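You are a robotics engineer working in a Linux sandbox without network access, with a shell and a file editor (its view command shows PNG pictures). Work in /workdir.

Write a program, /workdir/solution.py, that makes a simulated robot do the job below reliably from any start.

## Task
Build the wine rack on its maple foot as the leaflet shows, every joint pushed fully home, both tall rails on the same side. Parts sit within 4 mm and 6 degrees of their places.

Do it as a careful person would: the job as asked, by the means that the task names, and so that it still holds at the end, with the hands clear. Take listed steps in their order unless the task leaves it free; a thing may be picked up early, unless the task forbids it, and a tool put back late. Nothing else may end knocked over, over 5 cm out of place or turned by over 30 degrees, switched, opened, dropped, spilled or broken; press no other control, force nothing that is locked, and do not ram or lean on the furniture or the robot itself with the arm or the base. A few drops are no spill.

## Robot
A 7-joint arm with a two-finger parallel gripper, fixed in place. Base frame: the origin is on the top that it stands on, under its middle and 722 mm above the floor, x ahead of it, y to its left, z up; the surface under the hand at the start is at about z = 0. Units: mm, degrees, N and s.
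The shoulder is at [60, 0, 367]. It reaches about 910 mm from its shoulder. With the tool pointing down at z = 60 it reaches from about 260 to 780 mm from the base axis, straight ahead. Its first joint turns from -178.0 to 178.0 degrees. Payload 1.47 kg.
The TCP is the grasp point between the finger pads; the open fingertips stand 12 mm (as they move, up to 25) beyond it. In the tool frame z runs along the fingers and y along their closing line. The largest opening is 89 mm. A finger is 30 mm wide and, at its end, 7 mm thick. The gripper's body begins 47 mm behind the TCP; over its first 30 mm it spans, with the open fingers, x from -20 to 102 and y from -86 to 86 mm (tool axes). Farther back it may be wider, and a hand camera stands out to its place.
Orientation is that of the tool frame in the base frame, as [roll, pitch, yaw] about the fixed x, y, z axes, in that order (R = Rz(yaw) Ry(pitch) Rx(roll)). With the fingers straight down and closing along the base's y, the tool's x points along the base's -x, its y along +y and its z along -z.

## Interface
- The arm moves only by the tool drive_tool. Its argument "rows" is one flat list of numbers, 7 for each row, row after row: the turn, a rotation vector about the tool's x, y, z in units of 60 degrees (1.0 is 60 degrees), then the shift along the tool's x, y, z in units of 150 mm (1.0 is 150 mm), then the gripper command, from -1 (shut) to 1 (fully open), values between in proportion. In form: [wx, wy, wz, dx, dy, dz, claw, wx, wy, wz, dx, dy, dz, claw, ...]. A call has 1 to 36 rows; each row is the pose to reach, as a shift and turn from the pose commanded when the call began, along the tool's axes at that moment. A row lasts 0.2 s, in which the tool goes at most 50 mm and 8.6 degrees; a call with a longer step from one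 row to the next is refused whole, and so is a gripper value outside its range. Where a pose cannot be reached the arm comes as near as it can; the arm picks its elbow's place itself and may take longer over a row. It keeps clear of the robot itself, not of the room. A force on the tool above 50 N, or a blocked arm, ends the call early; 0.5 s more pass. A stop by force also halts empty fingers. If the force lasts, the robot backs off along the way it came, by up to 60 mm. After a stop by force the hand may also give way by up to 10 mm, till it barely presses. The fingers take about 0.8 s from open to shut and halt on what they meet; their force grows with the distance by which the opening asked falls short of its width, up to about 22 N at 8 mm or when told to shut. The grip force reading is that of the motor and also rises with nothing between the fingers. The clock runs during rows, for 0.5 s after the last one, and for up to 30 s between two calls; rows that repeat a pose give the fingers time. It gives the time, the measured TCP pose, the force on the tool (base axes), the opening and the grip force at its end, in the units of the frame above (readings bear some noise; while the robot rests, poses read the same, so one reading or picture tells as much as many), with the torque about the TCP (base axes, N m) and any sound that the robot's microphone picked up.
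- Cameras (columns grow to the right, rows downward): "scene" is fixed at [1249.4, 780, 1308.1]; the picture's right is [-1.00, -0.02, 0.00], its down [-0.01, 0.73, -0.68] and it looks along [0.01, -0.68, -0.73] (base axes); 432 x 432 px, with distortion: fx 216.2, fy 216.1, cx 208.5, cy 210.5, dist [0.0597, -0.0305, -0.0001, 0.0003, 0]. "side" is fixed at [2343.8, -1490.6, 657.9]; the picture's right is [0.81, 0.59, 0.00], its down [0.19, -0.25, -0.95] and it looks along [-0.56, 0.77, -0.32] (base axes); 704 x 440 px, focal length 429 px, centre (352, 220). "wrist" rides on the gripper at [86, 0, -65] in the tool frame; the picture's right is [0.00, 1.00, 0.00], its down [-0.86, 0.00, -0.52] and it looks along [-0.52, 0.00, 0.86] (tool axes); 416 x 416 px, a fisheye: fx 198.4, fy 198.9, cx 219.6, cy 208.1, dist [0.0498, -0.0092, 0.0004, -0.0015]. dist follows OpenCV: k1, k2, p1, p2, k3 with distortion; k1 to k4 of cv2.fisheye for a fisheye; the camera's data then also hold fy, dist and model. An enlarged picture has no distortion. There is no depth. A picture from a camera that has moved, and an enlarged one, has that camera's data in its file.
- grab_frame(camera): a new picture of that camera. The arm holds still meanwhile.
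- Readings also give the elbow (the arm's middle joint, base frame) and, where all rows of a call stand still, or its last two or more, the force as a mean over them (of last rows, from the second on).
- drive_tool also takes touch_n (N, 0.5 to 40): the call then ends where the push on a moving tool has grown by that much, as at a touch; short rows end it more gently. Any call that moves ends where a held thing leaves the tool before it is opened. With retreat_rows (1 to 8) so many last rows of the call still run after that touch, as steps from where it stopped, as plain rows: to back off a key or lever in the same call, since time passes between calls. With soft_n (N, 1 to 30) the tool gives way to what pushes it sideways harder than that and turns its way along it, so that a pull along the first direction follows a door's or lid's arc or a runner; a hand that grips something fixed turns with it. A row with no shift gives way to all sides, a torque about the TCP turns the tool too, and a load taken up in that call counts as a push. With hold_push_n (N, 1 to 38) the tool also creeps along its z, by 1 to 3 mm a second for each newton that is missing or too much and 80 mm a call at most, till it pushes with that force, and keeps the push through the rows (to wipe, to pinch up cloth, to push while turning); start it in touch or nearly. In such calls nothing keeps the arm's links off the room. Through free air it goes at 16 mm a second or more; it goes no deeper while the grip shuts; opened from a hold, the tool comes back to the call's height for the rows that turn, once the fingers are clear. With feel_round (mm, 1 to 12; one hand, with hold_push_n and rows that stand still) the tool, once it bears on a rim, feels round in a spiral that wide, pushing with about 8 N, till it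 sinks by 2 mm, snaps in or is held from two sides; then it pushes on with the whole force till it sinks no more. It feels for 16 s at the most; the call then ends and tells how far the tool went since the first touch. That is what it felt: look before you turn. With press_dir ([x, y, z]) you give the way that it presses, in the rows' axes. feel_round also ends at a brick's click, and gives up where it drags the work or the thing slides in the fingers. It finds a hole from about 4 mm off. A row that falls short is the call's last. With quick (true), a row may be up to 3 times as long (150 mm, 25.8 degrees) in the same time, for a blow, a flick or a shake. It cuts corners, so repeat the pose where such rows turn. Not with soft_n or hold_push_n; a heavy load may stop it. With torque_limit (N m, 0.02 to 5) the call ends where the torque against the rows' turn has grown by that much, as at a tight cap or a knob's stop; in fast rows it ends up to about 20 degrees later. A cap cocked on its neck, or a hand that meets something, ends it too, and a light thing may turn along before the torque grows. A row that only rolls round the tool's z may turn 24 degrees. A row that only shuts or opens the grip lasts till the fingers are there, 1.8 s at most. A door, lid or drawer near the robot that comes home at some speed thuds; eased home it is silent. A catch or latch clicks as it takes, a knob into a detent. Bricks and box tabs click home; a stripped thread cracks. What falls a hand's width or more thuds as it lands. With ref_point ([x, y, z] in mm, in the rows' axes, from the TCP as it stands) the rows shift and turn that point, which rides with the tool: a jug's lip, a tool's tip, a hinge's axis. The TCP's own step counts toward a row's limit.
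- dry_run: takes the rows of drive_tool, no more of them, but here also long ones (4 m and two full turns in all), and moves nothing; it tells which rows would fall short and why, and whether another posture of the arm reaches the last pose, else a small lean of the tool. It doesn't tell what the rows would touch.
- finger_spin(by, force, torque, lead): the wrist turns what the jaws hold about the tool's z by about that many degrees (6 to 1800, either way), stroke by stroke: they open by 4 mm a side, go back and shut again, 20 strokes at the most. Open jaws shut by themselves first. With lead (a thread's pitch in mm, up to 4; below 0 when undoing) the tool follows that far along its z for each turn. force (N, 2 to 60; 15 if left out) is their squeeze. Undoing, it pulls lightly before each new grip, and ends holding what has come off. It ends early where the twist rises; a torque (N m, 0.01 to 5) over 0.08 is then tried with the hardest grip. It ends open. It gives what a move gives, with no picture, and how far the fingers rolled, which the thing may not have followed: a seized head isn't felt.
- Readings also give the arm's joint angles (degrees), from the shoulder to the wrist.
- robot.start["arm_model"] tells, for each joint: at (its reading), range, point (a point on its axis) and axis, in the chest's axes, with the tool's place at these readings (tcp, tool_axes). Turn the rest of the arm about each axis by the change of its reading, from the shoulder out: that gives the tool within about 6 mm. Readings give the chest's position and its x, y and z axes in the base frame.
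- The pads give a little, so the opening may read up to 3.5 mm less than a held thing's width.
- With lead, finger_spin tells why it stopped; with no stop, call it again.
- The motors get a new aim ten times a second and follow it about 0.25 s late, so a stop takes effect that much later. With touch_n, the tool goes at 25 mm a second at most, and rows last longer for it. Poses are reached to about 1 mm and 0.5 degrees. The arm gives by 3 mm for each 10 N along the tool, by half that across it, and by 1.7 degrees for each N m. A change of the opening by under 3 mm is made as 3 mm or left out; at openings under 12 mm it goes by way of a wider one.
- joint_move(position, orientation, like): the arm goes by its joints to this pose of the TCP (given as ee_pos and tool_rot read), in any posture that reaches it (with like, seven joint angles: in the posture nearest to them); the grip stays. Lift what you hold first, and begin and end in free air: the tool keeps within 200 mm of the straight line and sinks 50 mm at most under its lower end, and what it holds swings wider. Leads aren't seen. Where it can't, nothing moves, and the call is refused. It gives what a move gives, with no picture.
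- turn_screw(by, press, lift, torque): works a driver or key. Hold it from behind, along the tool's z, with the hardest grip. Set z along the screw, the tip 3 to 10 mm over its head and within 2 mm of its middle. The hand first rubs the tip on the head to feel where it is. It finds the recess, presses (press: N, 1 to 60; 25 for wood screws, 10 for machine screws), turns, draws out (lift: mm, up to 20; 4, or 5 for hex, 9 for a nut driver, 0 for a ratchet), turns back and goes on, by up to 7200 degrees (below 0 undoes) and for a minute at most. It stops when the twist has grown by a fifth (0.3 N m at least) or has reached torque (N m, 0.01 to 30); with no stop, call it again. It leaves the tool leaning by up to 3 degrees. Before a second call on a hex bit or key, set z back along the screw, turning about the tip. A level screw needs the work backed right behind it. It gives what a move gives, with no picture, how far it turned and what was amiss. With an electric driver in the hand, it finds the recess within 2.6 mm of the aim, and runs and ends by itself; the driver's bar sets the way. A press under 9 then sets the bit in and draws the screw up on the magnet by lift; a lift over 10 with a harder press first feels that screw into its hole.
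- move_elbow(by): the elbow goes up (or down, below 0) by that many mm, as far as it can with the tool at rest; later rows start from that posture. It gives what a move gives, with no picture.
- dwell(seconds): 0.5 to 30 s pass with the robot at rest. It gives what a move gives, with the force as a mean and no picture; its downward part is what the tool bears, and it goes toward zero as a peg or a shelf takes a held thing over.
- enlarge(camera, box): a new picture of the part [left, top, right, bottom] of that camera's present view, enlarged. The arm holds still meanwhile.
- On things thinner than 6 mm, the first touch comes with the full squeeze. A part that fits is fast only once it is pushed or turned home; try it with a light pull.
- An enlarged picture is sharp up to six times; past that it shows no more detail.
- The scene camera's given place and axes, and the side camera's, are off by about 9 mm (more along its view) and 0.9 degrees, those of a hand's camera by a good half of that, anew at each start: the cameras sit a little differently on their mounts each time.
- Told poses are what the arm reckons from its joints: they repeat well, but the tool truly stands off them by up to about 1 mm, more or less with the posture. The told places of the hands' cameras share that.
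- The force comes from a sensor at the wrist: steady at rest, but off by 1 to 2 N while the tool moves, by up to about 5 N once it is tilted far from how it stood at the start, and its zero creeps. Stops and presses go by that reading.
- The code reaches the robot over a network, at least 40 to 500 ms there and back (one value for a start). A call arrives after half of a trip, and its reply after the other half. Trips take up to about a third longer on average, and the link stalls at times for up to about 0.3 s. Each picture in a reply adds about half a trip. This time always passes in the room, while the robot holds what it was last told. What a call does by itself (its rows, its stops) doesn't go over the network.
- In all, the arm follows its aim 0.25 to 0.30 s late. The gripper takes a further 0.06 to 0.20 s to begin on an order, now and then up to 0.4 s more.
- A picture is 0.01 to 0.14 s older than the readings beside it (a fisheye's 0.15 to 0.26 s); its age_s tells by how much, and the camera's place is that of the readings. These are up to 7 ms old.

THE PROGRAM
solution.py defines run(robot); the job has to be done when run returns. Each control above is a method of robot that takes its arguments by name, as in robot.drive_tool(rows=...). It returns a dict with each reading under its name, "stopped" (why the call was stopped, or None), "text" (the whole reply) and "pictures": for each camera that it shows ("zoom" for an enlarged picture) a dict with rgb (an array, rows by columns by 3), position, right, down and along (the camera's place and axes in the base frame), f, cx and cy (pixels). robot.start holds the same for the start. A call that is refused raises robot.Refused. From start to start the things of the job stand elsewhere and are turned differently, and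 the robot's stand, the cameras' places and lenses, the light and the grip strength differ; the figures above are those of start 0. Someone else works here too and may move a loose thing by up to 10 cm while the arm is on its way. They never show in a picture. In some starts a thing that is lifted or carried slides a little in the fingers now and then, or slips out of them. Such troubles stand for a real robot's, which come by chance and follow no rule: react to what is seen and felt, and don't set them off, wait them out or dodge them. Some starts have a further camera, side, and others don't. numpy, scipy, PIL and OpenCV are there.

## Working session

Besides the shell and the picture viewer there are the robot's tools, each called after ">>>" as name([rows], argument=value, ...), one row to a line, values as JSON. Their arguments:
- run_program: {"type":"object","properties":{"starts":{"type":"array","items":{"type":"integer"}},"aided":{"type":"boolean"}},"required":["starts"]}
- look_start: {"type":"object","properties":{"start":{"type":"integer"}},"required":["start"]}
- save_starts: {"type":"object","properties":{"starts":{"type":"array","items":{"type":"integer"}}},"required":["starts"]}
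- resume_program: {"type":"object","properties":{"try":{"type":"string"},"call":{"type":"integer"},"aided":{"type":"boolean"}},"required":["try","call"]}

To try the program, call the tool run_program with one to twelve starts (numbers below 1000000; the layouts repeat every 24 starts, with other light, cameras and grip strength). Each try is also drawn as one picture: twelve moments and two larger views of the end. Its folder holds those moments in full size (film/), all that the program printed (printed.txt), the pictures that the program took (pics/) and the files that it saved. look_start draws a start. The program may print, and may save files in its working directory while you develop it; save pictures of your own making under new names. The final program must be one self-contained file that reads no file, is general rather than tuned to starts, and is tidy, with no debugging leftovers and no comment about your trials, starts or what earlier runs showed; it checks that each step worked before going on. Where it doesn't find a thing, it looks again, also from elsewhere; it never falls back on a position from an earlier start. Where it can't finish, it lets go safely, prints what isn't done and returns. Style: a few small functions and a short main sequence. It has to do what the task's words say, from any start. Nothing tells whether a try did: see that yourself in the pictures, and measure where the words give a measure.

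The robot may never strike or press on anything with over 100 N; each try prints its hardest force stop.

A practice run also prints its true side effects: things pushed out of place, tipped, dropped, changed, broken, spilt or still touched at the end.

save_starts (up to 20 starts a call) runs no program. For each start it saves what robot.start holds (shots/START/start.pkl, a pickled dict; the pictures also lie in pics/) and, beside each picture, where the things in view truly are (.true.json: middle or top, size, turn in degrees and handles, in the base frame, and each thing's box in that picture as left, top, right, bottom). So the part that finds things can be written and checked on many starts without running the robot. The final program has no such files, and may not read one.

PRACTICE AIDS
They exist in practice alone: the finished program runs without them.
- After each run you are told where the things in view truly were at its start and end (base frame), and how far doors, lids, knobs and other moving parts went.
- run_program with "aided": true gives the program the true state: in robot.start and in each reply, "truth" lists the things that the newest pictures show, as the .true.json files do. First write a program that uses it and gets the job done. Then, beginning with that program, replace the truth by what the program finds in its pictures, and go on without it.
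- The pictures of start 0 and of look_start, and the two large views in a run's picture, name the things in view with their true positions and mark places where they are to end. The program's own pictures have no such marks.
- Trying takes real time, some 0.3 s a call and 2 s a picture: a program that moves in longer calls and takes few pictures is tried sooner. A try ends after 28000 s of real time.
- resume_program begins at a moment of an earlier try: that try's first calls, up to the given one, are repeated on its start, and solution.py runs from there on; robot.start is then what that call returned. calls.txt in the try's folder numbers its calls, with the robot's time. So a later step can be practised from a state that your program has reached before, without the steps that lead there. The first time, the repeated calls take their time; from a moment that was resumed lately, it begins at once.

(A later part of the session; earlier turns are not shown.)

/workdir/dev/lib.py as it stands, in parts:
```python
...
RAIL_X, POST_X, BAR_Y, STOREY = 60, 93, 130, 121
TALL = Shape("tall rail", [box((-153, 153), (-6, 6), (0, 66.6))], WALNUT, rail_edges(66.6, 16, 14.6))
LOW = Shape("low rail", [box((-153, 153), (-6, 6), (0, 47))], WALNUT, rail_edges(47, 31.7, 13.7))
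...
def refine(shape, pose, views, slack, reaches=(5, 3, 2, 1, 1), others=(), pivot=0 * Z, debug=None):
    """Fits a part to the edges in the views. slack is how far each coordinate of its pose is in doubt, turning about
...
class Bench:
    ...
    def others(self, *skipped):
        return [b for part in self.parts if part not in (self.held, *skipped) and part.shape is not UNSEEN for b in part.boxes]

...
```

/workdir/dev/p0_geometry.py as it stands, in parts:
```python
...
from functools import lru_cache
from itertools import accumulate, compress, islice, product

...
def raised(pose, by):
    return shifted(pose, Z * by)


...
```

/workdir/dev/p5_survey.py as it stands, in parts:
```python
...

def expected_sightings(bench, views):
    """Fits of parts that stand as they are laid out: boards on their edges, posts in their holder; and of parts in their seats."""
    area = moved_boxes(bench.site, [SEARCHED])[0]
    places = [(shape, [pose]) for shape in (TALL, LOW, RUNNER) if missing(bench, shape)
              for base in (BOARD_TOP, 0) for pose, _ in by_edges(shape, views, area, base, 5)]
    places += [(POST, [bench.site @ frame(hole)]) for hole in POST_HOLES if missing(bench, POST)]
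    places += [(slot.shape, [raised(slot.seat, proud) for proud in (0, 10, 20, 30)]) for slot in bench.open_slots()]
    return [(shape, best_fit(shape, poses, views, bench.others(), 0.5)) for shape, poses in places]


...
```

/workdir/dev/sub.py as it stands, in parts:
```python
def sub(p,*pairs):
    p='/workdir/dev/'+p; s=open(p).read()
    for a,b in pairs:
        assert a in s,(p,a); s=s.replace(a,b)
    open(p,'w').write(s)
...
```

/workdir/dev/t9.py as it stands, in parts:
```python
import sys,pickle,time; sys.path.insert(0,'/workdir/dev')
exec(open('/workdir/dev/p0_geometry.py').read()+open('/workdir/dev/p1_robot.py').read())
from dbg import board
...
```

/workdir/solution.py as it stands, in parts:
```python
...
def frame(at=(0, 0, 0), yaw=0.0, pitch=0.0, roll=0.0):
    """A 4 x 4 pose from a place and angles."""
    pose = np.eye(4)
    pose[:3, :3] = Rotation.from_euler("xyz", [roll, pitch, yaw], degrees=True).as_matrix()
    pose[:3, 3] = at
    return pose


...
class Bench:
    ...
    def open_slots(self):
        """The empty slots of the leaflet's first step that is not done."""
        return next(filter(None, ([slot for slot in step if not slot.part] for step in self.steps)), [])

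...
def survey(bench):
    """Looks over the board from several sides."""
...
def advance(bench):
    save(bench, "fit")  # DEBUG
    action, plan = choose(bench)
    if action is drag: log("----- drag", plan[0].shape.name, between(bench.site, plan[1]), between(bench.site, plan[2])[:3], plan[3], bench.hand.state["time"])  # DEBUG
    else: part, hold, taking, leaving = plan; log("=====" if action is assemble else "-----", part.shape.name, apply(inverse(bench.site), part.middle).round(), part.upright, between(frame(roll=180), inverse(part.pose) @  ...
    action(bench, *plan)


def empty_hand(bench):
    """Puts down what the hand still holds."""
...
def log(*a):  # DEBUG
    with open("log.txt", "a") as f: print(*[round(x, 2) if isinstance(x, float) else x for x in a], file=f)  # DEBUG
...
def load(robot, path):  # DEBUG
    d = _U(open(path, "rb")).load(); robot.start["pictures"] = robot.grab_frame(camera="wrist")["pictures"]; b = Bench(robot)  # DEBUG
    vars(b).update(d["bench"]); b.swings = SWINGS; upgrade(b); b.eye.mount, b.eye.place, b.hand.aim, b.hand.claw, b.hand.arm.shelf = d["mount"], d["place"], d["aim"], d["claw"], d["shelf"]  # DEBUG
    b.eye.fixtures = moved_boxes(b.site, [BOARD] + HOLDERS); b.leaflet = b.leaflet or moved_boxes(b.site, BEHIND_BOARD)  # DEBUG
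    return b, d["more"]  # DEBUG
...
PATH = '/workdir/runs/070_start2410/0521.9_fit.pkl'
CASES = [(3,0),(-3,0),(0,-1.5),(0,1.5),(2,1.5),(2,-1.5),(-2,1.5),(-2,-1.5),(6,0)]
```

```bash
cd /workdir/dev; cat p7_work.py p9_debug.py e6.py e12.py rs.sh mk.sh sm.sh; ls ../runs/073_start2410 ../runs/073_start2410/film
```

```text
# ---------------------------------------------------------------- taking a part and fitting it

SEARCH, PATIENCE = ((0, 0), (0, 0), (-2, 0), (2, 0), (0, 2), (0, -2)), 11


def features(part):
    """Groups of points that enlarged pictures of a part should take in."""
    points = part.shape.skin
    if part.shape.turned or (part.shape is RUNNER and part.fitted):
        return [apply(part.pose, points)]
    along = points[:, int(part.shape is FOOT)]
    return [apply(part.pose, points[side * along > 0.55 * along.max()]) for side in (-1, 1)]


def look_at(bench, *parts):
    bench.hand.rest()
    return [bench.eye.close(points) for part in parts for points in features(part)]


def inspect(bench, part):
    """Measures a loose part from where the hand is. Tells whether it is near to how it was thought to be."""
    shape, before, views, others = part.shape, part.pose, look_at(bench, part), bench.others(part)
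    save(bench, "inspect", views=views, part=part)  # DEBUG
    pose, support, _ = best_fit(shape, [before], views, others)
    if shape is FINIAL and (support < 0.8 or not part.upright):
        pose, support, _ = best_fit(shape, [before, *guesses(bench, shape, part.middle)], views, others)
    log("inspect", shape.name, between(before, pose), support)  # DEBUG
    if support < 0.62:
        raise Trouble(f"a {shape.name} is not where it was")
    part.pose = pose @ frame(yaw=-between(before, pose)[5] * shape.turned)
    return length(pose[:3, 3] - before[:3, 3]) < 6 and pose[:3, 2] @ before[:3, 2] > 0.985


def check_grip(bench):
    if bench.hand.width < 5:
        raise Trouble(f"a {bench.held.shape.name} is not in the fingers")


def pull_up(hand, idle):
    """Lifts what the fingers hold; where it sticks, with a steady pull and giving way sideways. Tells whether it came."""
    start = hand.aim[2, 3]
    hand.move(raised(hand.aim, LIFT), touch_n=10, rest=2)
    for _ in range(70):
        pull, risen = hand.force - idle, hand.pose[2, 3] - start
        log("lifted", hand.width, pull, risen, hand.aim[2, 3] - start, hand.state["time"])  # DEBUG
        if risen > LIFT - 4 and length(pull) < 6:
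            return True
        if risen > LIFT + 25:
            break
        step = np.minimum((pull + 15 * Z) * [0.15, 0.15, 0.45], [4, 4, hand.pose[2, 3] + 10 - hand.aim[2, 3]])
        hand.move(shifted(hand.aim, step), pace=4, rest=2)
    return False


def take(bench, part, hold, taking):
    """Takes a part and lifts it. Tells whether it did, or whether a close look calls for another plan."""
    hand, on_part = bench.hand, inverse(part.pose) @ taking.tool
    hand.grip(taking.opening)
    bench.travel(backed(taking.tool, taking.back), swings=[taking.swing])
    if not inspect(bench, part):
        return False
    tool = part.pose @ on_part
    hand.move(backed(tool, taking.back - 5))
    if hand.move(tool, touch_n=6) and length(between(tool, hand.pose)[:3]) > 3:
        log("met", between(tool, hand.pose), hand.force, hand.width, hand.state["moment"])  # DEBUG
        hand.move(backed(tool, taking.back))
        raise Trouble(f"the fingers met something on their way to a {part.shape.name}")
    idle = hand.force
    hand.grip(0)
    log("gripped", hand.width, hand.state["finger_force"], hand.force - idle)  # DEBUG
    if not pull_up(hand, idle):
        hand.move(tool, touch_n=6)
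        hand.grip(taking.opening)
        hand.move(backed(hand.aim, taking.back))
        raise Trouble(f"a {part.shape.name} is caught where it stands")
    bench.held, bench.in_hand, bench.hold = part, inverse(hold.grip), hold
    free, high = lift_off(tool, taking.back)
    hand.move(free, pace=12)
    if not (part.shape.turned and bench.pass_by(shifted(high, bench.inward(high[:3, 3])))):
        hand.move(high, pace=12)
    check_grip(bench)
    return True


def measure_load(bench, views):
    """Finds how the held part sits in the fingers; it may have slid down or turned between the pads."""
    part, flat = bench.held, 0.3 * (not bench.held.shape.turned)
    pivot = apply(inverse(bench.in_hand), [0, 0, fingertip(0) - 10])
    fit = refine(part.shape, part.pose, views, [1, 1, 1, 0.2, 0.1, flat], pivot=pivot)
    tilts = np.array([0, -1, 1, -2, 2]) * (12 if part.shape is FINIAL else 3)
    shifts = [raised(part.pose, -drop) @ frame(pivot, pitch=tilt) @ frame(-pivot) for drop, tilt in product((0, 4, 8, 12), tilts)]
    slid = max((refine(part.shape, pose, views, [2, 1, 3, 0.2, 3, flat], pivot=pivot) for pose in shifts), key=lambda fit: fit.evidence)
    log("in hand", between(part.pose, fit.pose), fit.support, between(part.pose, slid.pose), slid.support, bench.hand.width)  # DEBUG
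    pose, support, _ = slid if slid.support > fit.support + 0.1 else fit
    if support < 0.55:
        raise Trouble(f"a {part.shape.name} does not sit in the fingers as it should")
    part.pose, bench.in_hand = pose, inverse(bench.hand.pose) @ pose


def measure_supports(bench, supports, views):
    """Finds what the held part is to sit on; the rest of the rack goes with that."""
    seen = {}
    for below in supports:
        others = bench.others(below) + bench.held.boxes
        pose, support, _ = refine(below.shape, below.pose, views, [1.5, 1.5, 0.7, 0.1, 0.1, 0.5], others=others)
        log("support", below.shape.name, between(below.pose, pose), support)  # DEBUG
        if support > 0.6:
            seen[below] = pose
    if not seen:
        raise Trouble("the rack is not where it was")
    drift = np.mean([pose[:3, 3] - below.pose[:3, 3] for below, pose in seen.items()], 0) * [1, 1, 0]
    for part in bench.rack:
        part.pose = seen.get(part, shifted(part.pose, drift))


def measure(bench, slot):
    """Measures the held part and its seat in the same pictures. Gives the seat, turned as the part is."""
    check_grip(bench)
    part, supports = bench.held, list({anchor.part: None for anchor, _ in slot.anchors})
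    part.pose = bench.hand.pose @ bench.in_hand
    views = look_at(bench, part, *supports)
    save(bench, "measure", views=views, part=part, supports=supports)  # DEBUG
    measure_load(bench, views)
    measure_supports(bench, supports, views)
    turn = wrap(heading(part.pose[:3, 0]) - heading(slot.seat[:3, 0]))
    return slot.seat @ frame(yaw=turn if part.shape.turned else 180 * round(turn / 180))


def feel_down(hand, pose, beyond, force):
    """Goes down through a pose until the push has grown by a force. Gives how far above the pose the tool ends."""
    hand.move(raised(pose, -beyond), touch_n=force)
    return hand.pose[2, 3] - pose[2, 3]


def lower_into(bench, seat, entry):
    """Lowers the held part into a seat and pushes it home, or lifts it again if it has missed. Tells whether it went in."""
    hand, grip = bench.hand, inverse(bench.in_hand)
    goal, above, *stages = (seat @ pose @ grip for pose in (np.eye(4), *entry))
    hand.move(above, pace=15)
    if stages and (high := feel_down(hand, stages[0], 12, 8)) < 9:
        log("rests", high, between(stages[0], hand.pose), hand.force, str(hand.state["stopped"])[:18])  # DEBUG
        goal = raised(goal, high)
        hand.move(*(raised(pose, high) for pose in stages), touch_n=14)
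        log("entered", between(hand.aim, hand.pose), hand.force, str(hand.state["stopped"])[:18])  # DEBUG
    gap = feel_down(hand, goal, 6, 9)
    log("down", gap, between(goal, hand.pose), hand.force, hand.width, str(hand.state["stopped"])[:18])  # DEBUG
    if gap > ENTRY[bench.held.shape] - 5:
        hand.move(raised(hand.aim, above[2, 3] - hand.aim[2, 3]), pace=8)
        return False
    hand.move(raised(goal, gap := feel_down(hand, goal, 11, 12)))
    log("pushed", gap, hand.force)  # DEBUG
    if gap > 2.5:  # drawn out now, it could take the rack along; rocked between loose fingers, it drops in
        hand.grip(hand.width + 4)
        hand.move(*(hand.aim @ frame(side * Y) for side in (5, -5, 7, -7, 0)), pace=1.5)
    return True


def insert(bench, slot, leaving):
    hover = raised(leaving.tool, HOVER[slot.shape])
    bench.carry(hover, leaving.swing)
    for shift in SEARCH:
        seat = measure(bench, slot)
        if (seat @ inverse(bench.in_hand))[:3, 2] @ leaving.tool[:3, 2] < 0.99:
            raise Trouble(f"a {slot.shape.name} has turned in the fingers")
        if lower_into(bench, seat @ frame([*shift, 0]), leaving.entry):
            return
        bench.hand.move(hover, pace=15)
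    raise Trouble(f"a {slot.shape.name} does not go in")


def release(bench, leaving):
    hand, part = bench.hand, bench.held
    part.pose, bench.held = hand.pose @ bench.in_hand, None
    hand.grip(leaving.opening)
    hand.move(backed(hand.aim, leaving.back), pace=20)


def verify(bench, slot, part):
    """Looks whether a part sits in its slot. One that stands proud stays loose, to be fitted again."""
    if part.shape in (TALL, LOW):
        bench.travel(*bench.viewpoints(part.middle))
    seat, views = slot.seat, look_at(bench, part)
    save(bench, "verify", views=views, part=part)  # DEBUG
    slack = [1, 1, 2, 0.5, 1, 0.5 * (not part.shape.turned)]
    poses = [seat @ frame(proud * Z, pitch=tilt) for proud, tilt in ((0, 0), (5, 0), (12, 0), (6, 3), (6, -3))]
    fits = [refine(part.shape, pose, views, slack, others=bench.others(part)) for pose in poses]
    pose, support, _ = max(fits, key=lambda fit: fit.support + 0.1 * (fit is fits[0]))
    log("verify", between(seat, pose), support, np.array([fit[1] for fit in fits]))  # DEBUG
    if support < 0.6:
        raise Trouble(f"a {part.shape.name} is not in its place")
    if np.abs(apply(pose, part.shape.skin) - apply(seat, part.shape.skin)).max() < 3:
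        part.pose, part.fitted, slot.part = seat, True, part
        bench.setbacks, bench.parked = 0, []
    else:
        part.pose, bench.setbacks = pose, bench.setbacks + 1


def set_down(bench, leaving):
    """Puts the held part down at a free spot, by touch."""
    hand, part = bench.hand, bench.held
    bench.carry(raised(leaving.tool, HOVER[part.shape]), leaving.swing)
    check_grip(bench)
    hand.move(raised(leaving.tool, 30), pace=15)
    hand.move(raised(leaving.tool, -3), touch_n=4)
    log("set down", between(leaving.tool, hand.pose), hand.force)  # DEBUG
    release(bench, leaving)
    bench.parked.append(part.middle)


def assemble(bench, part, hold, taking, leaving):
    if take(bench, part, hold, taking):
        goal = leaving.tool @ bench.in_hand
        slot = min(bench.open_slots(), key=lambda slot: length(slot.seat[:3, 3] - goal[:3, 3]))
        insert(bench, slot, leaving)
        release(bench, leaving)
        verify(bench, slot, part)


def park(bench, part, hold, taking, leaving):
    if take(bench, part, hold, taking):
        set_down(bench, leaving)
        inspect(bench, part)


def drag(bench, part, start, end, swing):
    hand = bench.hand
    hand.grip(0)
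    bench.travel(backed(start, BACKS[0]), swings=[swing])
    if hand.move(start, raised(start, -8), touch_n=4):
        hand.move(shifted(hand.aim, (end - start)[:3, 3]), pace=3, hold_push_n=5)
        log("dragged", between(end, hand.pose), hand.force, hand.state["stopped"])  # DEBUG
        hand.aim = hand.pose
    hand.move(backed(hand.aim, BACKS[0]), pace=8)
    bench.parked.append(part.middle)
    survey(bench)


def choose(bench):
    """What to do next and the plan for it: fill an open slot, or make room for that. After setbacks it turns to other grips."""
    shape = min((slot.shape for slot in bench.open_slots()), key=lambda shape: any(part.upright for part in bench.loose(shape)))
    slots = [slot for slot in bench.open_slots() if slot.shape is shape]
    options = ((park, plans_ahead), (assemble, plans_to_fit), (park, plans_to_clear), (drag, plans_to_drag))
    for (action, planner), bench.swings in product(options, (SWINGS[:1], SWINGS)):
        if found := list(islice(planner(bench, slots), bench.setbacks // 2 + 1)):
            return action, found[-1]
    raise Trouble(f"no {shape.name} is to be had")


def advance(bench):
    save(bench, "fit")  # DEBUG
    action, plan = choose(bench)
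    if action is drag: log("----- drag", plan[0].shape.name, between(bench.site, plan[1]), between(bench.site, plan[2])[:3], plan[3], bench.hand.state["time"])  # DEBUG
    else: part, hold, taking, leaving = plan; log("=====" if action is assemble else "-----", part.shape.name, apply(inverse(bench.site), part.middle).round(), part.upright, between(frame(roll=180), inverse(part.pose) @ taking.tool), *taking[1:4], *leaving[1:4], bench.hand.state["time"])  # DEBUG
    action(bench, *plan)


def empty_hand(bench):
    """Puts down what the hand still holds."""
    bench.hand.rest()
    if bench.held and bench.hand.width > 5:
        part, hold = bench.held, bench.hold._replace(grip=inverse(bench.in_hand))
        leaving = way_out(bench, part, hold, free_spots(bench, part) + lying_spots(bench, part), [[]])
        if not leaving:
            raise Trouble(f"there is no place to put down a {part.shape.name}")
        set_down(bench, leaving)
    bench.held = None


def build(bench):
    """Fills the slots step by step. After any trouble it frees the hand and looks at everything anew."""
    in_doubt = True
    for _ in range(80):
        if not bench.open_slots() or bench.setbacks > PATIENCE or len(bench.parked) > 8:
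            break
        try:
            if in_doubt:
                empty_hand(bench)
                survey(bench)
            in_doubt = False
            advance(bench)
        except Trouble as trouble:
            print("Trying again:", trouble)
            log("TROUBLE", bench.hand.state["time"], apply(inverse(bench.site), bench.hand.pose[:3, 3]).round(), trouble)  # DEBUG
            in_doubt, bench.setbacks = True, bench.setbacks + 1


def withdraw(bench):
    """Frees the hand and takes it well clear of the rack."""
    empty_hand(bench)
    bench.travel(*bench.viewpoints(apply(bench.site, [0, 0, 60])))


import pickle as _pk, io as _io  # DEBUG
np.set_printoptions(precision=2, suppress=True, linewidth=220)  # DEBUG
def log(*a):  # DEBUG
    with open("log.txt", "a") as f: print(*[round(x, 2) if isinstance(x, float) else x for x in a], file=f)  # DEBUG
_G = dict(TALL=TALL, LOW=LOW, RUNNER=RUNNER, FOOT=FOOT, POST=POST, FINIAL=FINIAL, BAR=BAR, UNSEEN=UNSEEN, Part=Part, Slot=Slot, View=View, Hold=Hold, Access=Access)  # DEBUG
class _P(_pk.Pickler):  # DEBUG
    def persistent_id(s, o): return next((k for k, v in _G.items() if v is o), None)  # DEBUG
class _U(_pk.Unpickler):  # DEBUG
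    def persistent_load(s, k): return _G[k]  # DEBUG
_view, _count = Eye.view, [-1]  # DEBUG
def _counted(self, picture):  # DEBUG
    v = _view(self, picture); v.n = _count[0]; _count[0] += 1; v.tool = self.hand.pose; v.told = told_pose(picture); return v  # DEBUG
Eye.view = _counted  # DEBUG
def save(b, tag, **more):  # DEBUG
    if "views" in more: more["views"] = [{**vars(v), "image": None} for v in more["views"]]  # DEBUG
    d = dict(bench={k: v for k, v in vars(b).items() if k not in ("hand", "eye")}, mount=b.eye.mount, place=b.eye.place, aim=b.hand.aim, claw=b.hand.claw, shelf=b.hand.arm.shelf, more=more)  # DEBUG
    with open(f"{b.hand.state['time']:06.1f}_{tag}.pkl", "wb") as f: _P(f).dump(d)  # DEBUG
def upgrade(b):  # DEBUG
    if 'slots' in vars(b): s = b.slots or sum(leaflet_steps(b.foot), []); b.steps = [s[:2], s[2:6], s[6:8], s[8:10], s[10:]]; del b.slots  # DEBUG
def load(robot, path):  # DEBUG
    d = _U(open(path, "rb")).load(); robot.start["pictures"] = robot.grab_frame(camera="wrist")["pictures"]; b = Bench(robot)  # DEBUG
    vars(b).update(d["bench"]); b.swings = SWINGS; upgrade(b); b.eye.mount, b.eye.place, b.hand.aim, b.hand.claw, b.hand.arm.shelf = d["mount"], d["place"], d["aim"], d["claw"], d["shelf"]  # DEBUG
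    b.eye.fixtures = moved_boxes(b.site, [BOARD] + HOLDERS); b.leaflet = b.leaflet or moved_boxes(b.site, BEHIND_BOARD)  # DEBUG
    return b, d["more"]  # DEBUG
def run(robot):
    bench = Bench(robot)
    try:
        bench.set_site(find_foot(bench)); unfold(bench); calibrate(bench)
        bench.steps = leaflet_steps(bench.foot)
        build(bench)
        withdraw(bench)
    except Trouble as trouble:
        print("Not done:", trouble, bench.hand.state["time"], bench.hand.state["stopped"])
    print("open:", [slot.shape.name for step in bench.steps for slot in step if not slot.part])
def run(robot):
    bench, more = load(robot, PATH); bench.setbacks, bench.parked = 0, []
    try:
        build(bench)
        withdraw(bench)
    except Trouble as trouble:
        print("Not done:", trouble, bench.hand.state["time"], bench.hand.state["stopped"])
    print("open:", [slot.shape.name for step in bench.steps for slot in step if not slot.part])
#!/bin/bash
# rs.sh RUN TIME [main]: build a solution that goes on from the first 'fit' checkpoint at or after TIME; prints the call number
cd /workdir; f=$(ls runs/$1/*_fit.pkl | awk -F/ -v t=$2 '{split($3,a,"_"); if (a[1]+0>=t) {print; exit}}'); t=$(basename $f | cut -d_ -f1)
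dev/mk.sh ${3:-dev/e12.py}; echo "PATH = '/workdir/$f'" >> solution.py
echo $f $(awk -v t=$t '$2<=t+0.06{n=$1} END{print "call",n}' runs/$1/calls.txt)
#!/bin/bash
# usage: mk.sh extra.py  -> solution.py = library + extra
cd /workdir; cat dev/p[0-9]_*.py > dev/lib.py; cat dev/lib.py "$@" > solution.py
#!/bin/bash
# summary of a run's logs
for d in /workdir/runs/$1_start*; do echo "== ${d##*/} $(grep -c joint_move $d/calls.txt) hops"; grep "^posture\|REFUSED\|TROUBLE\|^-----" $d/log.txt | sed 's/  */ /g; s/\[ /[/g; s/; the commanded.*one//' | cut -c1-${2:-150}; done
../runs/073_start2410:
0522.6_fit.pkl
0538.1_inspect.pkl
calls.txt
film
film.png
log.txt
pics
printed.txt
solution.py

../runs/073_start2410/film:
00_522s.png
01_522s.png
02_522s.png
03_550s.png
04_550s.png
05_550s.png
06_550s.png
07_550s.png
08_550s.png
09_550s.png
10_550s.png
11_550s.png
```

View /workdir/runs/073_start2410/film.png

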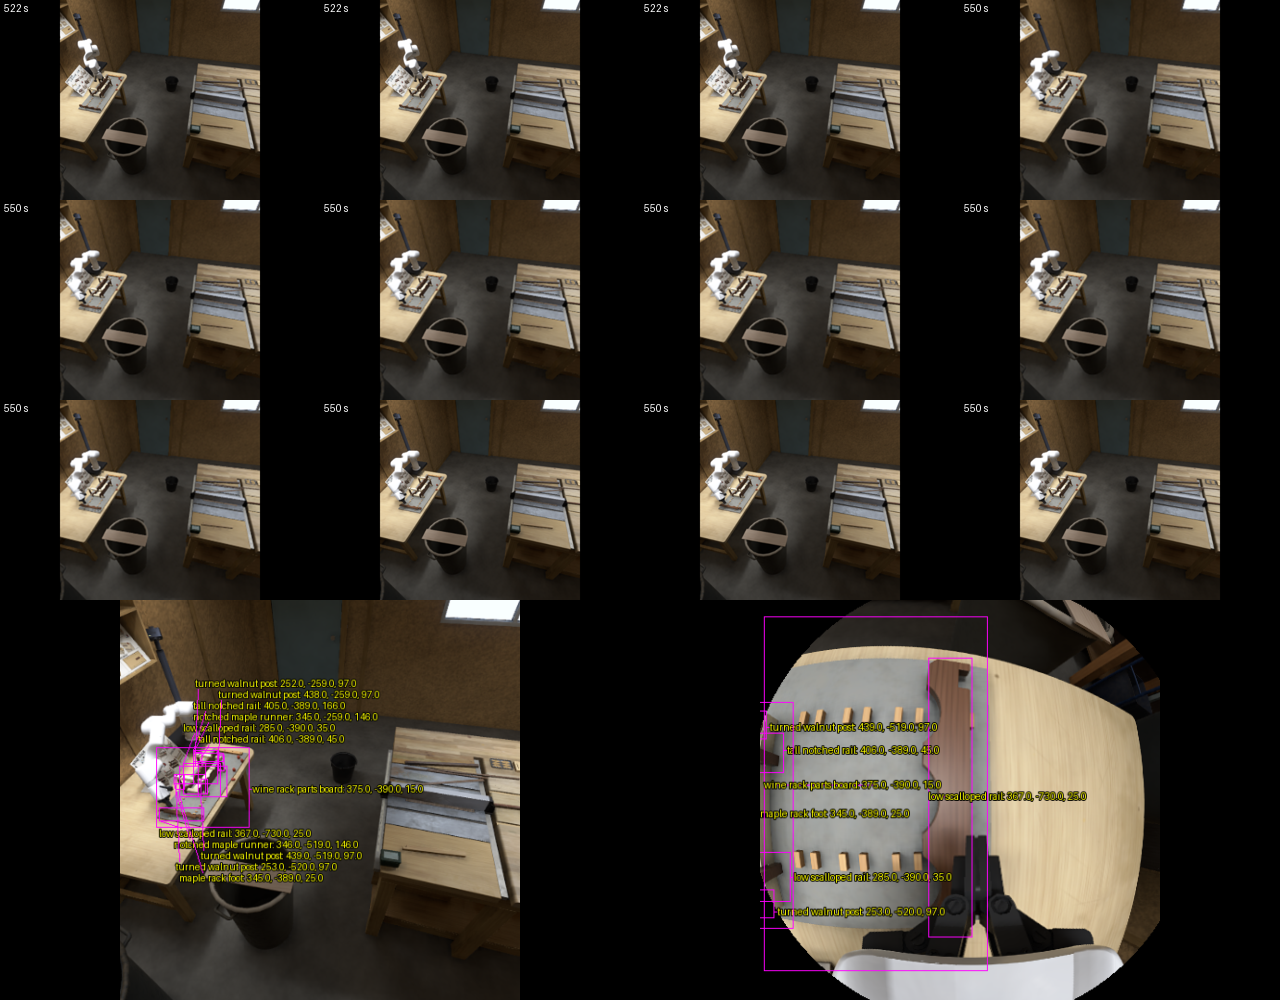

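```bash
cd /workdir/runs; tail -12 073_start2410/calls.txt | cut -c1-260; cat 073_start2410/printed.txt; grep -n -A6 "522.6" 070_start2410/log.txt | cut -c1-200; grep -A8 "522.6" 072_start2410/log.txt | cut -c1-200 | head -40
```

```text
339 533.2 s joint_move
340 535.0 s joint_move
341 536.8 s joint_move
342 538.1 s dwell
343 538.4 s enlarge
344 538.8 s enlarge
345 539.9 s drive_tool
346 543.0 s drive_tool
347 545.3 s drive_tool
348 547.6 s drive_tool
349 548.6 s drive_tool
350 550.1 s drive_tool
Not done: a low rail is not in the fingers 550.1 stopped in row 3: the held thing left the tool; the commanded pose is now the measured one

case 3 0: 
```

```bash
cd /workdir/runs; grep -n -A7 "===== low rail \[  30. -363" 070_start2410/log.txt | cut -c1-200 | head -30; echo; head -30 072_start2410/log.txt | cut -c1-200
```

```text
122:===== low rail [  30. -363.   22.] True [-44.81  -5.03 -54.54 -16.07  31.78  -4.61] 32 55 0 32 55 0 521.9
123-inspect low rail [ 0.38  0.13  0.01 -0.05 -0.2  -0.21] 0.82
124-gripped 13.2 27.4 [-2.4 12.9  4.1]
125-lifted 12.0 [ 0.1 -0.4 -0.9] 25.6 26.0 547.9
126-in hand [-0.81 -0.08  1.26  0.04 -0.06  0.19] 0.89 [ 2.39 -0.25 -5.66  0.04 -2.32  0.25] 0.9 12.0
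127-support runner [ 0.72 -0.25  0.26 -0.   -0.01  0.01] 0.94
128-support runner [ 0.98 -1.28  0.37 -0.   -0.01  0.02] 0.99
129-entered [ 0.74  0.88 -2.11 -0.25 -0.63 -0.32] [0.2 1.3 3.6] None

inspect low rail [ 0.57  0.24 -0.16 -0.08 -0.25 -0.19] 0.8
gripped 12.8 27.8 [-2.6 13.5  4.7]
lifted 12.0 [-0.1 -0.3 -0.6] 25.31 26.0 547.0
in hand [ 0.2  -0.23  0.77  0.05 -0.04  0.22] 0.88 [-1.9  -0.11  3.13  0.04  0.26  0.17] 0.93 12.0
support runner [ 0.63 -0.26  0.17 -0.   -0.01  0.01] 0.93
support runner [ 0.59 -1.08  0.22  0.   -0.01  0.04] 0.99
case 0 0
rests -3.93 [-1.78  1.76  3.12 -0.32 -0.4   0.16] [-0.2  1.1  0.8] stopped in row 2: 
entered [-0.96 -0.65 -0.06  0.18  0.44 -0.02] [0.2 1.1 0. ] None
down 1.05 [ 0.43 -0.55 -0.96  0.18  0.44 -0.02] [0.1 1.2 0.8] 12.0 stopped in row 1: 
pushed 1.15 [-0.1  0.7  0.5]
in hand [-0.2  -0.05  0.63  0.06 -0.04 -0.11] 0.87 [-1.98 -0.01  2.56  0.06  0.13 -0.1 ] 0.96 12.0
support runner [-0.34 -0.3   0.16  0.   -0.01 -0.03] 0.93
support runner [ 0.29 -1.2   0.29  0.   -0.01  0.12] 0.97
case 3 0
rests -3.08 [-1.27  0.49  2.82  0.25  0.25 -0.38] [0.  1.2 1. ] stopped in row 2: 
entered [-0.  0.  0.  0.  0.  0.] [-0.4  1.2  1.3] stopped in row 12:
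down 13.49 [  5.51   2.15 -12.45   0.19  -0.02   0.07] [-0.7  1.   1.3] 12.0 stopped in row 1: 
in hand [ 0.12  0.29  1.14  0.06 -0.05  0.07] 0.86 [-1.64  0.39  2.32  0.04 -0.37  0.03] 0.96 12.0
support runner [-0.1   0.32  0.   -0.   -0.    0.09] 0.95
support runner [-0.38  0.42  0.08  0.    0.    0.06] 0.97
case -3 0
rests -3.56 [-1.28  0.77  3.3  -0.18  0.19 -0.09] [ 0.1  0.2 -1.5] stopped in row 2: 
entered [ 0.6  -0.03 -0.53  0.41 -0.05  0.12] [-0.8  0.2 -0.4] None
down 2.87 [ 1.44 -0.32 -2.48  0.46  0.15  0.03] [-1.   0.5  0.3] 12.0 stopped in row 1: 
pushed 3.17 [-0.9  0.7  0.5]
in hand [-0.27  0.04  0.56  0.   -0.03 -0.09] 0.89 [-0.22  0.02  0.36  0.01 -0.18 -0.07] 0.94 12.0
support runner [ 0.31  0.06  0.04 -0.   -0.   -0.07] 0.95
support runner [ 0.32  0.28 -0.37  0.01 -0.01 -0.19] 0.98
case 0 1.5
```

```bash
cd /workdir/dev; cat > e15.py <<'EOF'
def run(robot):
    bench, more = load(robot, PATH); bench.setbacks, bench.parked = 0, []; hand = bench.hand
    low = lower_into; slot = bench.open_slots()[0]; doubt = False; fails = 0
    for dy, yaw in CASES:
        log("case", dy, yaw)
        globals()["lower_into"] = lambda b, seat, e: low(b, seat @ frame([0, dy, 0], yaw), e)
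        while not slot.part and fails < 6:
            try:
                if doubt: empty_hand(bench); survey(bench)
                doubt = False
                advance(bench)
            except Trouble as trouble:
                print("trouble:", trouble, bench.hand.state["time"], bench.hand.state["stopped"]); doubt = True; fails += 1
        if slot.part: slot.part.fitted = False; slot.part = None
        bench.setbacks = 0
    for l in open("log.txt"):
        w = l.split()
        if w[0] in ("rests", "down", "pushed"): print(w[0], w[1], end="; ")
        if w[0] == "support": print("s", w[-1], end=" ")
        if w[0] in ("verify", "entered"): print(" ".join(w).replace("[ ", "["), end=" ")
        if w[0] == "case": print("\n" + l.strip(), end=": ")
EOF
./rs.sh 070_start2410 521 dev/e15.py; echo "CASES = [(3,0),(-3,0),(0,-1.5),(0,1.5),(2,1.5),(2,-1.5),(-2,1.5),(-2,-1.5),(6,0)]" >> ../solution.py
```

```text
runs/070_start2410/0521.9_fit.pkl call 332
```

>>> resume_program(try="070_start2410", call=334)

```text
start 2410: the program ran to its end; ended at 1356 s after 500 calls; force stops 0; side effects: none; picture: runs/074_start2410/film.png
truly, at the start (base frame, mm): tall notched rail middle [375.0, -585.0, 45.0], turned 180.0 degrees; low scalloped rail middle [375.0, -641.0, 35.0], turned 180.0 degrees; notched maple runner middle [301.0, -203.0, 25.0], turned 96.0 degrees; tall notched rail middle [375.0, -697.0, 45.0], turned 180.0 degrees; low scalloped rail middle [375.0, -753.0, 35.0], turned 180.0 degrees; notched maple runner middle [375.0, -143.0, 25.0], turned 90.0 degrees; turned walnut post middle [480.0, -22.0, 89.0], turned 90.0 degrees; red finial middle [531.0, -108.0, 27.0], turned -36.0 degrees; turned walnut post middle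 [410.0, -22.0, 89.0], turned 90.0 degrees; red finial middle [517.0, -229.0, 27.0], turned -102.0 degrees; turned walnut post middle [340.0, -22.0, 89.0], turned 90.0 degrees; red finial middle [552.0, -322.0, 12.0], turned -75.0 degrees; turned walnut post middle [270.0, -22.0, 89.0], turned 90.0 degrees; red finial middle [486.0, -75.0, 27.0], turned 100.0 degrees; wine rack parts board middle [375.0, -390.0, 15.0], turned 90.0 degrees; maple rack foot middle [345.0, -390.0, 25.0], turned 90.0 degrees
truly, at the end (base frame, mm): tall notched rail middle [406.0, -389.0, 45.0], turned 90.0 degrees; low scalloped rail middle [286.0, -390.0, 35.0], turned 90.0 degrees; notched maple runner middle [345.0, -260.0, 146.0], turned 91.0 degrees; tall notched rail middle [405.0, -389.0, 166.0], turned -90.0 degrees; low scalloped rail middle [280.0, -392.0, 163.0], turned -88.0 degrees; notched maple runner middle [346.0, -520.0, 146.0], turned 91.0 degrees; turned walnut post middle [439.0, -519.0, 97.0], turned 33.0 degrees; red finial middle [531.0, -108.0, 27.0], turned -36.0 degrees; turned walnut post middle [439.0, -259.0, 97.0], turned 58.0 degrees; red finial middle [517.0, -229.0, 27.0], turned -102.0 degrees; turned walnut post middle [253.0, -521.0, 97.0], turned 14.0 degrees; red finial middle [552.0, -322.0, 12.0], turned -75.0 degrees; turned walnut post middle [253.0, -261.0, 97.0], turned 34.0 degrees; red finial middle [486.0, -75.0, 27.0], turned 100.0 degrees; maple rack foot middle [346.0, -389.0, 25.0], turned 90.0 degrees; wine rack parts board middle [375.0, -390.0, 15.0], turned 90.0 degrees
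trouble: a low rail is not in its place 1043.6 None
trouble: no low rail is to be had 1092.2 None
trouble: no low rail is to be had 1157.3 None
trouble: no low rail is to be had 1222.6 None
trouble: no low rail is to be had 1290.9 None
trouble: no low rail is to be had 1355.5 None

case 3 0: s 0.95 s 0.97 rests -6.18; entered [-0.1 0.69 -0.16 -0.27 0.13 -0.01] [0.6 0.9 -0.8] None down 0.68; pushed 0.68; verify [-1.38 -0.09 0.16 -0.3 -0.13 0.29] 0.9 [0.9 0.9 0.33 0.61 0.64] 
case -3 0: s 0.91 s 0.98 rests -3.21; entered [0.38 -0.12 -0.51 0.31 0.31 -0.03] [-0.8 0.3 -0.7] None down 3.09; pushed 3.09; verify [-0.61 -1.61 0.29 -0.06 0. 0.05] 0.88 [0.88 0.88 0.38 0.42 0.43] 
case 0 -1.5: s 0.92 s 0.99 rests -1.58; entered [0.03 0.04 -0.36 -0.15 0.08 0.13] [0.6 0.5 -0.8] None down 1.65; pushed 1.55; verify [-1.15 -1.44 -0.25 -0.16 -0.17 0.11] 0.91 [0.91 0.89 0.36 0.43 0.4 ] 
case 0 1.5: s 0.91 s 0.99 rests -1.09; entered [0.81 0.43 -0.08 0.07 -0.21 0.13] [0.8 0.4 -0.5] None down 1.49; pushed 1.39; verify [-0.43 -1.19 -0.21 -0.19 -0.15 0.31] 0.9 [0.9 0.87 0.37 0.44 0.43] 
case 2 1.5: s 0.92 s 0.97 rests -0.98; entered [0.17 0.05 -0.53 -0.21 0.01 0.11] [1.3 0.1 0.1] None down 1.16; pushed 1.16; verify [-0.83 -0.9 0.02 -0.21 -0.03 0.25] 0.91 [0.91 0.89 0.35 0.43 0.69] 
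case 2 -1.5: s 0.91 s 0.99 rests -0.61; entered [0.16 0.22 0.3 0.23 0.39 -0.07] [0.7 0.9 -0.5] None down 0.85; pushed 0.75; verify [-0.59 -1.15 0.39 -0.05 -0.07 -0.07] 0.9 [0.9 0.88 0.36 0.62 0.46] 
case -2 1.5: s 0.91 s 0.99 rests 0.04; entered [0.15 1.17 -1.99 -0.14 -0.33 -0.26] [1.8 1.5 4. ] None down 6.46; pushed 6.66; verify [-0.78 -0.69 -0.53 -0.25 -0.25 0.3 ] 0.95 [0.95 0.9 0.37 0.38 0.64] 
case -2 -1.5: s 0.92 s 0.98 rests 0.51; entered [0.8 0.71 -1.81 -0. 0.37 -0.01] [0.8 0.2 3.8] None down 6.75; pushed 6.55; verify [-0.86 -1.37 0.3 -0.09 0. 0.07] 0.9 [0.9 0.88 0.39 0.43 0.41] 
case 6 0: s 0.91 s 0.99 rests 0.78; entered [-0. 0. 0. 0. -0. -0.] [-0.9 1.3 0.5] stopped in row 12: down 12.36; pushed 12.36; verify [-1.23 -0.07 6.94 0.05 -3.43 -0.04] 0.49 [0.37 0.36 0.26 0.28 0.49]
```

```bash
cd /workdir/runs/074_start2410; sed -n '/case 6 0/,$p' log.txt | cut -c1-170 | head -60; ls *survey*
```

```text
case 6 0
===== low rail [-59.   0. 145.] True [  0.56  -0.   -38.55  -0.    15.    -0.  ] 28 55 0 28 55 0 980.9
inspect low rail [ 0.3  -0.18  0.19  0.   -0.14 -0.02] 0.98
gripped 12.0 28.1 [ 0.3 -0.1  0.1]
lifted 12.0 [ 0.1  0.1 -0.7] 26.78 26.0 1002.4
in hand [-1.28  0.1   0.64 -0.01 -0.04 -0.01] 0.9 [-1.29  0.09  0.61 -0.01 -0.15 -0.01] 0.9 12.0
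support runner [-0.38 -0.02 -0.12 -0.    0.01 -0.01] 0.91
support runner [ 0.14  0.13 -0.15  0.    0.   -0.19] 0.99
rests 0.78 [-0.35  0.42 -1.06 -0.08  0.08  0.15] [0.  1.4 0.6] stopped in row 2: 
entered [-0.  0.  0.  0. -0. -0.] [-0.9  1.3  0.5] stopped in row 12:
down 12.36 [  2.41   2.82 -12.15   0.07  -0.26  -0.31] [-0.5  1.6  1.5] 12.0 stopped in row 1: 
pushed 12.36 [0.2 0.7 0.5]
verify [-1.23 -0.07  6.94  0.05 -3.43 -0.04] 0.49 [0.37 0.36 0.26 0.28 0.49]
rack [ 0.18  0.   -0.38 -0.01 -0.01 -0.16] 0.92
leaflet [-240.     30.    -12.      1.88  -26.96    7.85] 501.0 192
seen finial [172.67 160.49   0.45   0.06  -0.06  -0.04] [ 517.14 -229.04   12.45] 0.99
seen finial [186.16 281.15   0.61  -0.01  -0.1   -0.04] [ 530.53 -108.36   12.61] 0.99
seen finial [141.78 314.95   0.79   0.08   0.05  -0.04] [486.13 -74.6   12.79] 0.98
seen finial [192.47  63.96  -0.95 -12.29  89.41  12.29] [ 537.01 -325.54   11.05] 0.84
swarm low rail [207.61 481.99 132.61 -33.16 -21.13 -73.74] 0.46
  fit 0.44 [-72.32   2.12 130.88 106.53 -90.31  -7.44]
swarm low rail [182.53 457.19  85.36  37.31  20.05 106.25] 0.27
  fit 0.45 [-116.99  -40.74   54.29    3.63   40.67   97.22]
swarm low rail [234.53 501.17 177.91 -50.43 -19.91 -71.53] 0.15
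  fit 0.46 [-55.48   3.91 144.74 -16.9  -13.41 -72.15]
rack [ 0.2   0.17 -0.38 -0.01 -0.01 -0.13] 0.94
leaflet [-240.     30.    -12.      1.88  -26.96    7.85] 499.0 192
seen finial [172.6  160.66   0.53   0.07  -0.06  -0.04] [ 517.06 -228.87   12.53] 0.99
seen finial [186.25 281.36   0.36  -0.    -0.11  -0.04] [ 530.62 -108.16   12.36] 0.99
seen finial [141.54 314.98   0.79   0.09   0.06  -0.04] [485.89 -74.57  12.79] 0.97
seen finial [192.62  63.88  -0.99 -13.26  89.3   13.26] [ 537.15 -325.63   11.01] 0.84
swarm low rail [209.   479.6  135.68 -29.17 -20.11 -75.14] 0.45
  fit 0.47 [-91.18 -23.57 103.59 -40.22   1.18 -78.02]
swarm low rail [182.45 461.31  84.61  36.96  17.94 105.42] 0.28
  fit 0.47 [-99.92 -19.81  88.05 109.54 135.36 -43.03]
swarm low rail [229.32 524.27 171.66  42.75  18.7  105.93] 0.14
  fit 0.5 [-61.56  41.01 182.15 102.42 133.47 -28.44]
rack [ 0.38  0.19 -0.38 -0.01 -0.01 -0.09] 0.94
leaflet [-240.     30.    -12.      1.88  -26.96    7.85] 496.0 192
seen finial [172.59 160.66   0.56   0.07  -0.07  -0.04] [ 517.05 -228.87   12.56] 0.99
seen finial [186.14 281.42   0.6   -0.02  -0.12  -0.04] [ 530.52 -108.09   12.6 ] 0.99
seen finial [141.71 315.01   0.96   0.1    0.07  -0.04] [486.05 -74.53  12.96] 0.98
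seen finial [192.6   63.92  -0.97 -12.77  89.36  12.77] [ 537.14 -325.59   11.03] 0.83
swarm low rail [208.52 481.83 134.08  32.04  20.33 105.72] 0.45
  fit 0.44 [-80.5  -18.57  91.36 -20.11  13.81 105.85]
swarm low rail [182.89 461.06  84.66  36.16  19.15 106.52] 0.26
  fit 0.45 [-98.19 -19.66  91.29 108.27 134.42 -46.05]
swarm low rail [239.19 486.21 184.   -47.84 -18.92 -71.66] 0.15
  fit 0.47 [-53.56   1.88 185.74 136.91 -97.62  21.37]
rack [ 0.26  0.09 -0.38 -0.01 -0.01 -0.12] 0.92
leaflet [-240.     30.    -12.      1.88  -26.96    7.85] 494.0 192
seen finial [172.5  160.67   0.61   0.08  -0.07  -0.04] [ 516.96 -228.85   12.61] 0.99
seen finial [186.29 281.41   0.69  -0.02  -0.14  -0.04] [ 530.67 -108.1    12.69] 0.98
seen finial [141.55 314.99   1.06   0.1    0.08  -0.04] [485.9  -74.56  13.06] 0.97
seen finial [192.53  64.15  -0.71 -12.63  89.37  12.62] [ 537.06 -325.36   11.29] 0.84
swarm low rail [208.64 482.42 134.02  32.43  21.22 106.38] 0.46
  fit 0.45 [-59.78   1.   126.14 -92.67 -96.28  83.87]
swarm low rail [183.92 461.58  86.03  36.52  19.79 106.76] 0.27
  fit 0.48 [-115.02  -36.52   52.01    0.44   35.87   99.69]
swarm low rail [ 236.09  501.03  178.46 -127.74   19.39  109.58] 0.15
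1092.2_survey.pkl
1157.3_survey.pkl
1222.6_survey.pkl
1290.9_survey.pkl
1355.5_survey.pkl
```

View /workdir/runs/074_start2410/film.png

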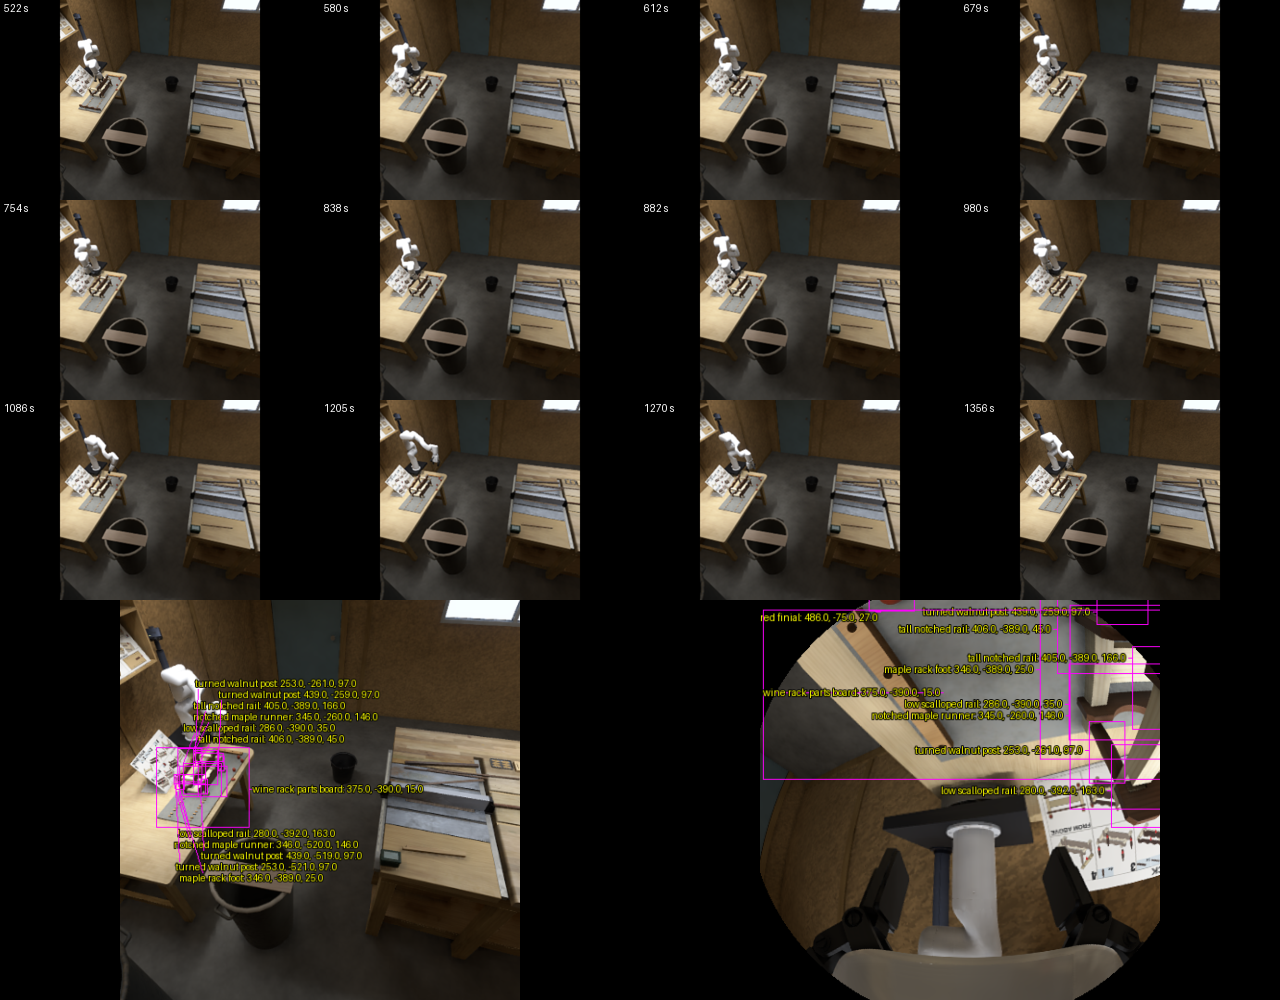

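```bash
cd /workdir/dev; cat t31.py; cat ck.py; python - <<'EOF'
from sub import *
sub('p5_survey.py', ('''def expected_sightings(bench, views):''', '''def proud_poses(slot):
    """A seat, and poses in which a part stands proud of it; a rail may do so with either end, also beside its notch."""
    poses = [raised(slot.seat, proud) for proud in (0, 6, 12, 20, 30)]
    for a, b in permutations(np.array([[0, 0, 0], [0, 0, 13], [0, 10, 13], [0, -10, 13]]), 2) if slot.shape in (TALL, LOW) else ():
        _, yaw, climb = np.degrees((b - a) / (2 * BAR_Y))
        poses.append(slot.seat @ frame((a + b) / 2, yaw, -climb))
    return poses


def expected_sightings(bench, views):'''),
('''[(slot.shape, [raised(slot.seat, proud) for proud in (0, 10, 20, 30)]) for slot in bench.open_slots()]''', '''[(slot.shape, proud_poses(slot)) for slot in bench.open_slots()]'''))
sub('p0_geometry.py', ('islice, product', 'islice, permutations, product'))
sub('p7_work.py', ('''    poses = [seat @ frame(proud * Z, pitch=tilt) for proud, tilt in ((0, 0), (5, 0), (12, 0), (6, 3), (6, -3))]
    fits = [refine(part.shape, pose, views, slack, others=bench.others(part)) for pose in poses]''', '''    fits = [refine(part.shape, pose, views, slack, others=bench.others(part)) for pose in proud_poses(slot)]'''))
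EOF
./mk.sh dev/e6.py
```

```text
from ck import *
f=cks(sys.argv[1],'survey')[int(sys.argv[2])]
b,_=bench_at(f); d,vs=ck(f); b.parts=b.rack; t=time.time(); identify(b,vs); print(time.time()-t)
mont([overlay(v,[(p.shape,p.pose) for p in b.loose(*KIT)],k=1.5) for v in vs[:6]],3,1.2,'/tmp/a.png')
import sys,glob,time; sys.path.insert(0,'/workdir/dev')
from lib import *
import lib, dbg
from mont import mont
lib.log=lambda *a: print(*[round(x, 2) if isinstance(x, float) else x for x in a])
def anyp(arm,p): return next((j for s in SWINGS if (j:=arm.posture(p,s)) is not None),arm.solve(p,0)[0])
def ck(path):
    d=lib._U(open(path,'rb')).load(); run=path.rsplit('/',1)[0]
    fs=[f for f in sorted(glob.glob(run+'/pics/*.png'),key=lambda f:int(f.split('/')[-1].split('_')[0])) if '/000_' not in f and ('wrist' in f or 'zoom' in f)]
    vs=[]
    for x in d['more'].get('views',[]):
        v=View.__new__(View); v.__dict__.update(x); v.file=fs[v.n]; v.rgb=cv2.imread(v.file)[:,:,::-1].copy(); v.image=cv2.GaussianBlur(v.rgb.astype(np.float32),(0,0),0.7); vs.append(v)
    return d,vs
def cks(run,tag): return sorted(glob.glob(f'/workdir/runs/{run}/*_{tag}.pkl'))
def overlay(v,items,k=2,others=()):
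    im=cv2.resize(np.ascontiguousarray(v.rgb[:,:,::-1]),None,fx=k,fy=k,interpolation=cv2.INTER_CUBIC)
    for sh,p in items:
        pts=apply(p,sh.outline(apply(inverse(p),v.camera[:3,3]),p[2,:3])[0]); pts=pts[v.shows(pts,others)]
        for a in v.project(pts): cv2.circle(im,tuple(int(round(((x+.5)*k-.5)*16)) for x in a),14,(0,255,0),-1,shift=4)
    return im
def bench_at(path):
    from fake import FakeRobot
    d=lib._U(open(path,'rb')).load(); n=int(path.split('_start')[1].split('/')[0]); b=Bench(FakeRobot(n))
    vars(b).update(d['bench']); upgrade(b); b.eye.mount,b.eye.place,b.hand.aim,b.hand.claw,b.hand.arm.shelf=d['mount'],d['place'],d['aim'],d['claw'],d['shelf']
    b.hand.state=dict(b.hand.state,ee_pos=d['aim'][:3,3],tool_rot=Rotation.from_matrix(d['aim'][:3,:3]).as_euler('xyz',degrees=True),grip_width=44.4*(d['claw']+1)); b.hand.state['joint angles']=anyp(b.hand.arm,d['aim']); b.swings=SWINGS; b.eye.fixtures=moved_boxes(b.site,[BOARD]+HOLDERS); b.leaflet=b.leaflet or moved_boxes(b.site,BEHIND_BOARD)
    return b,d['more']
```

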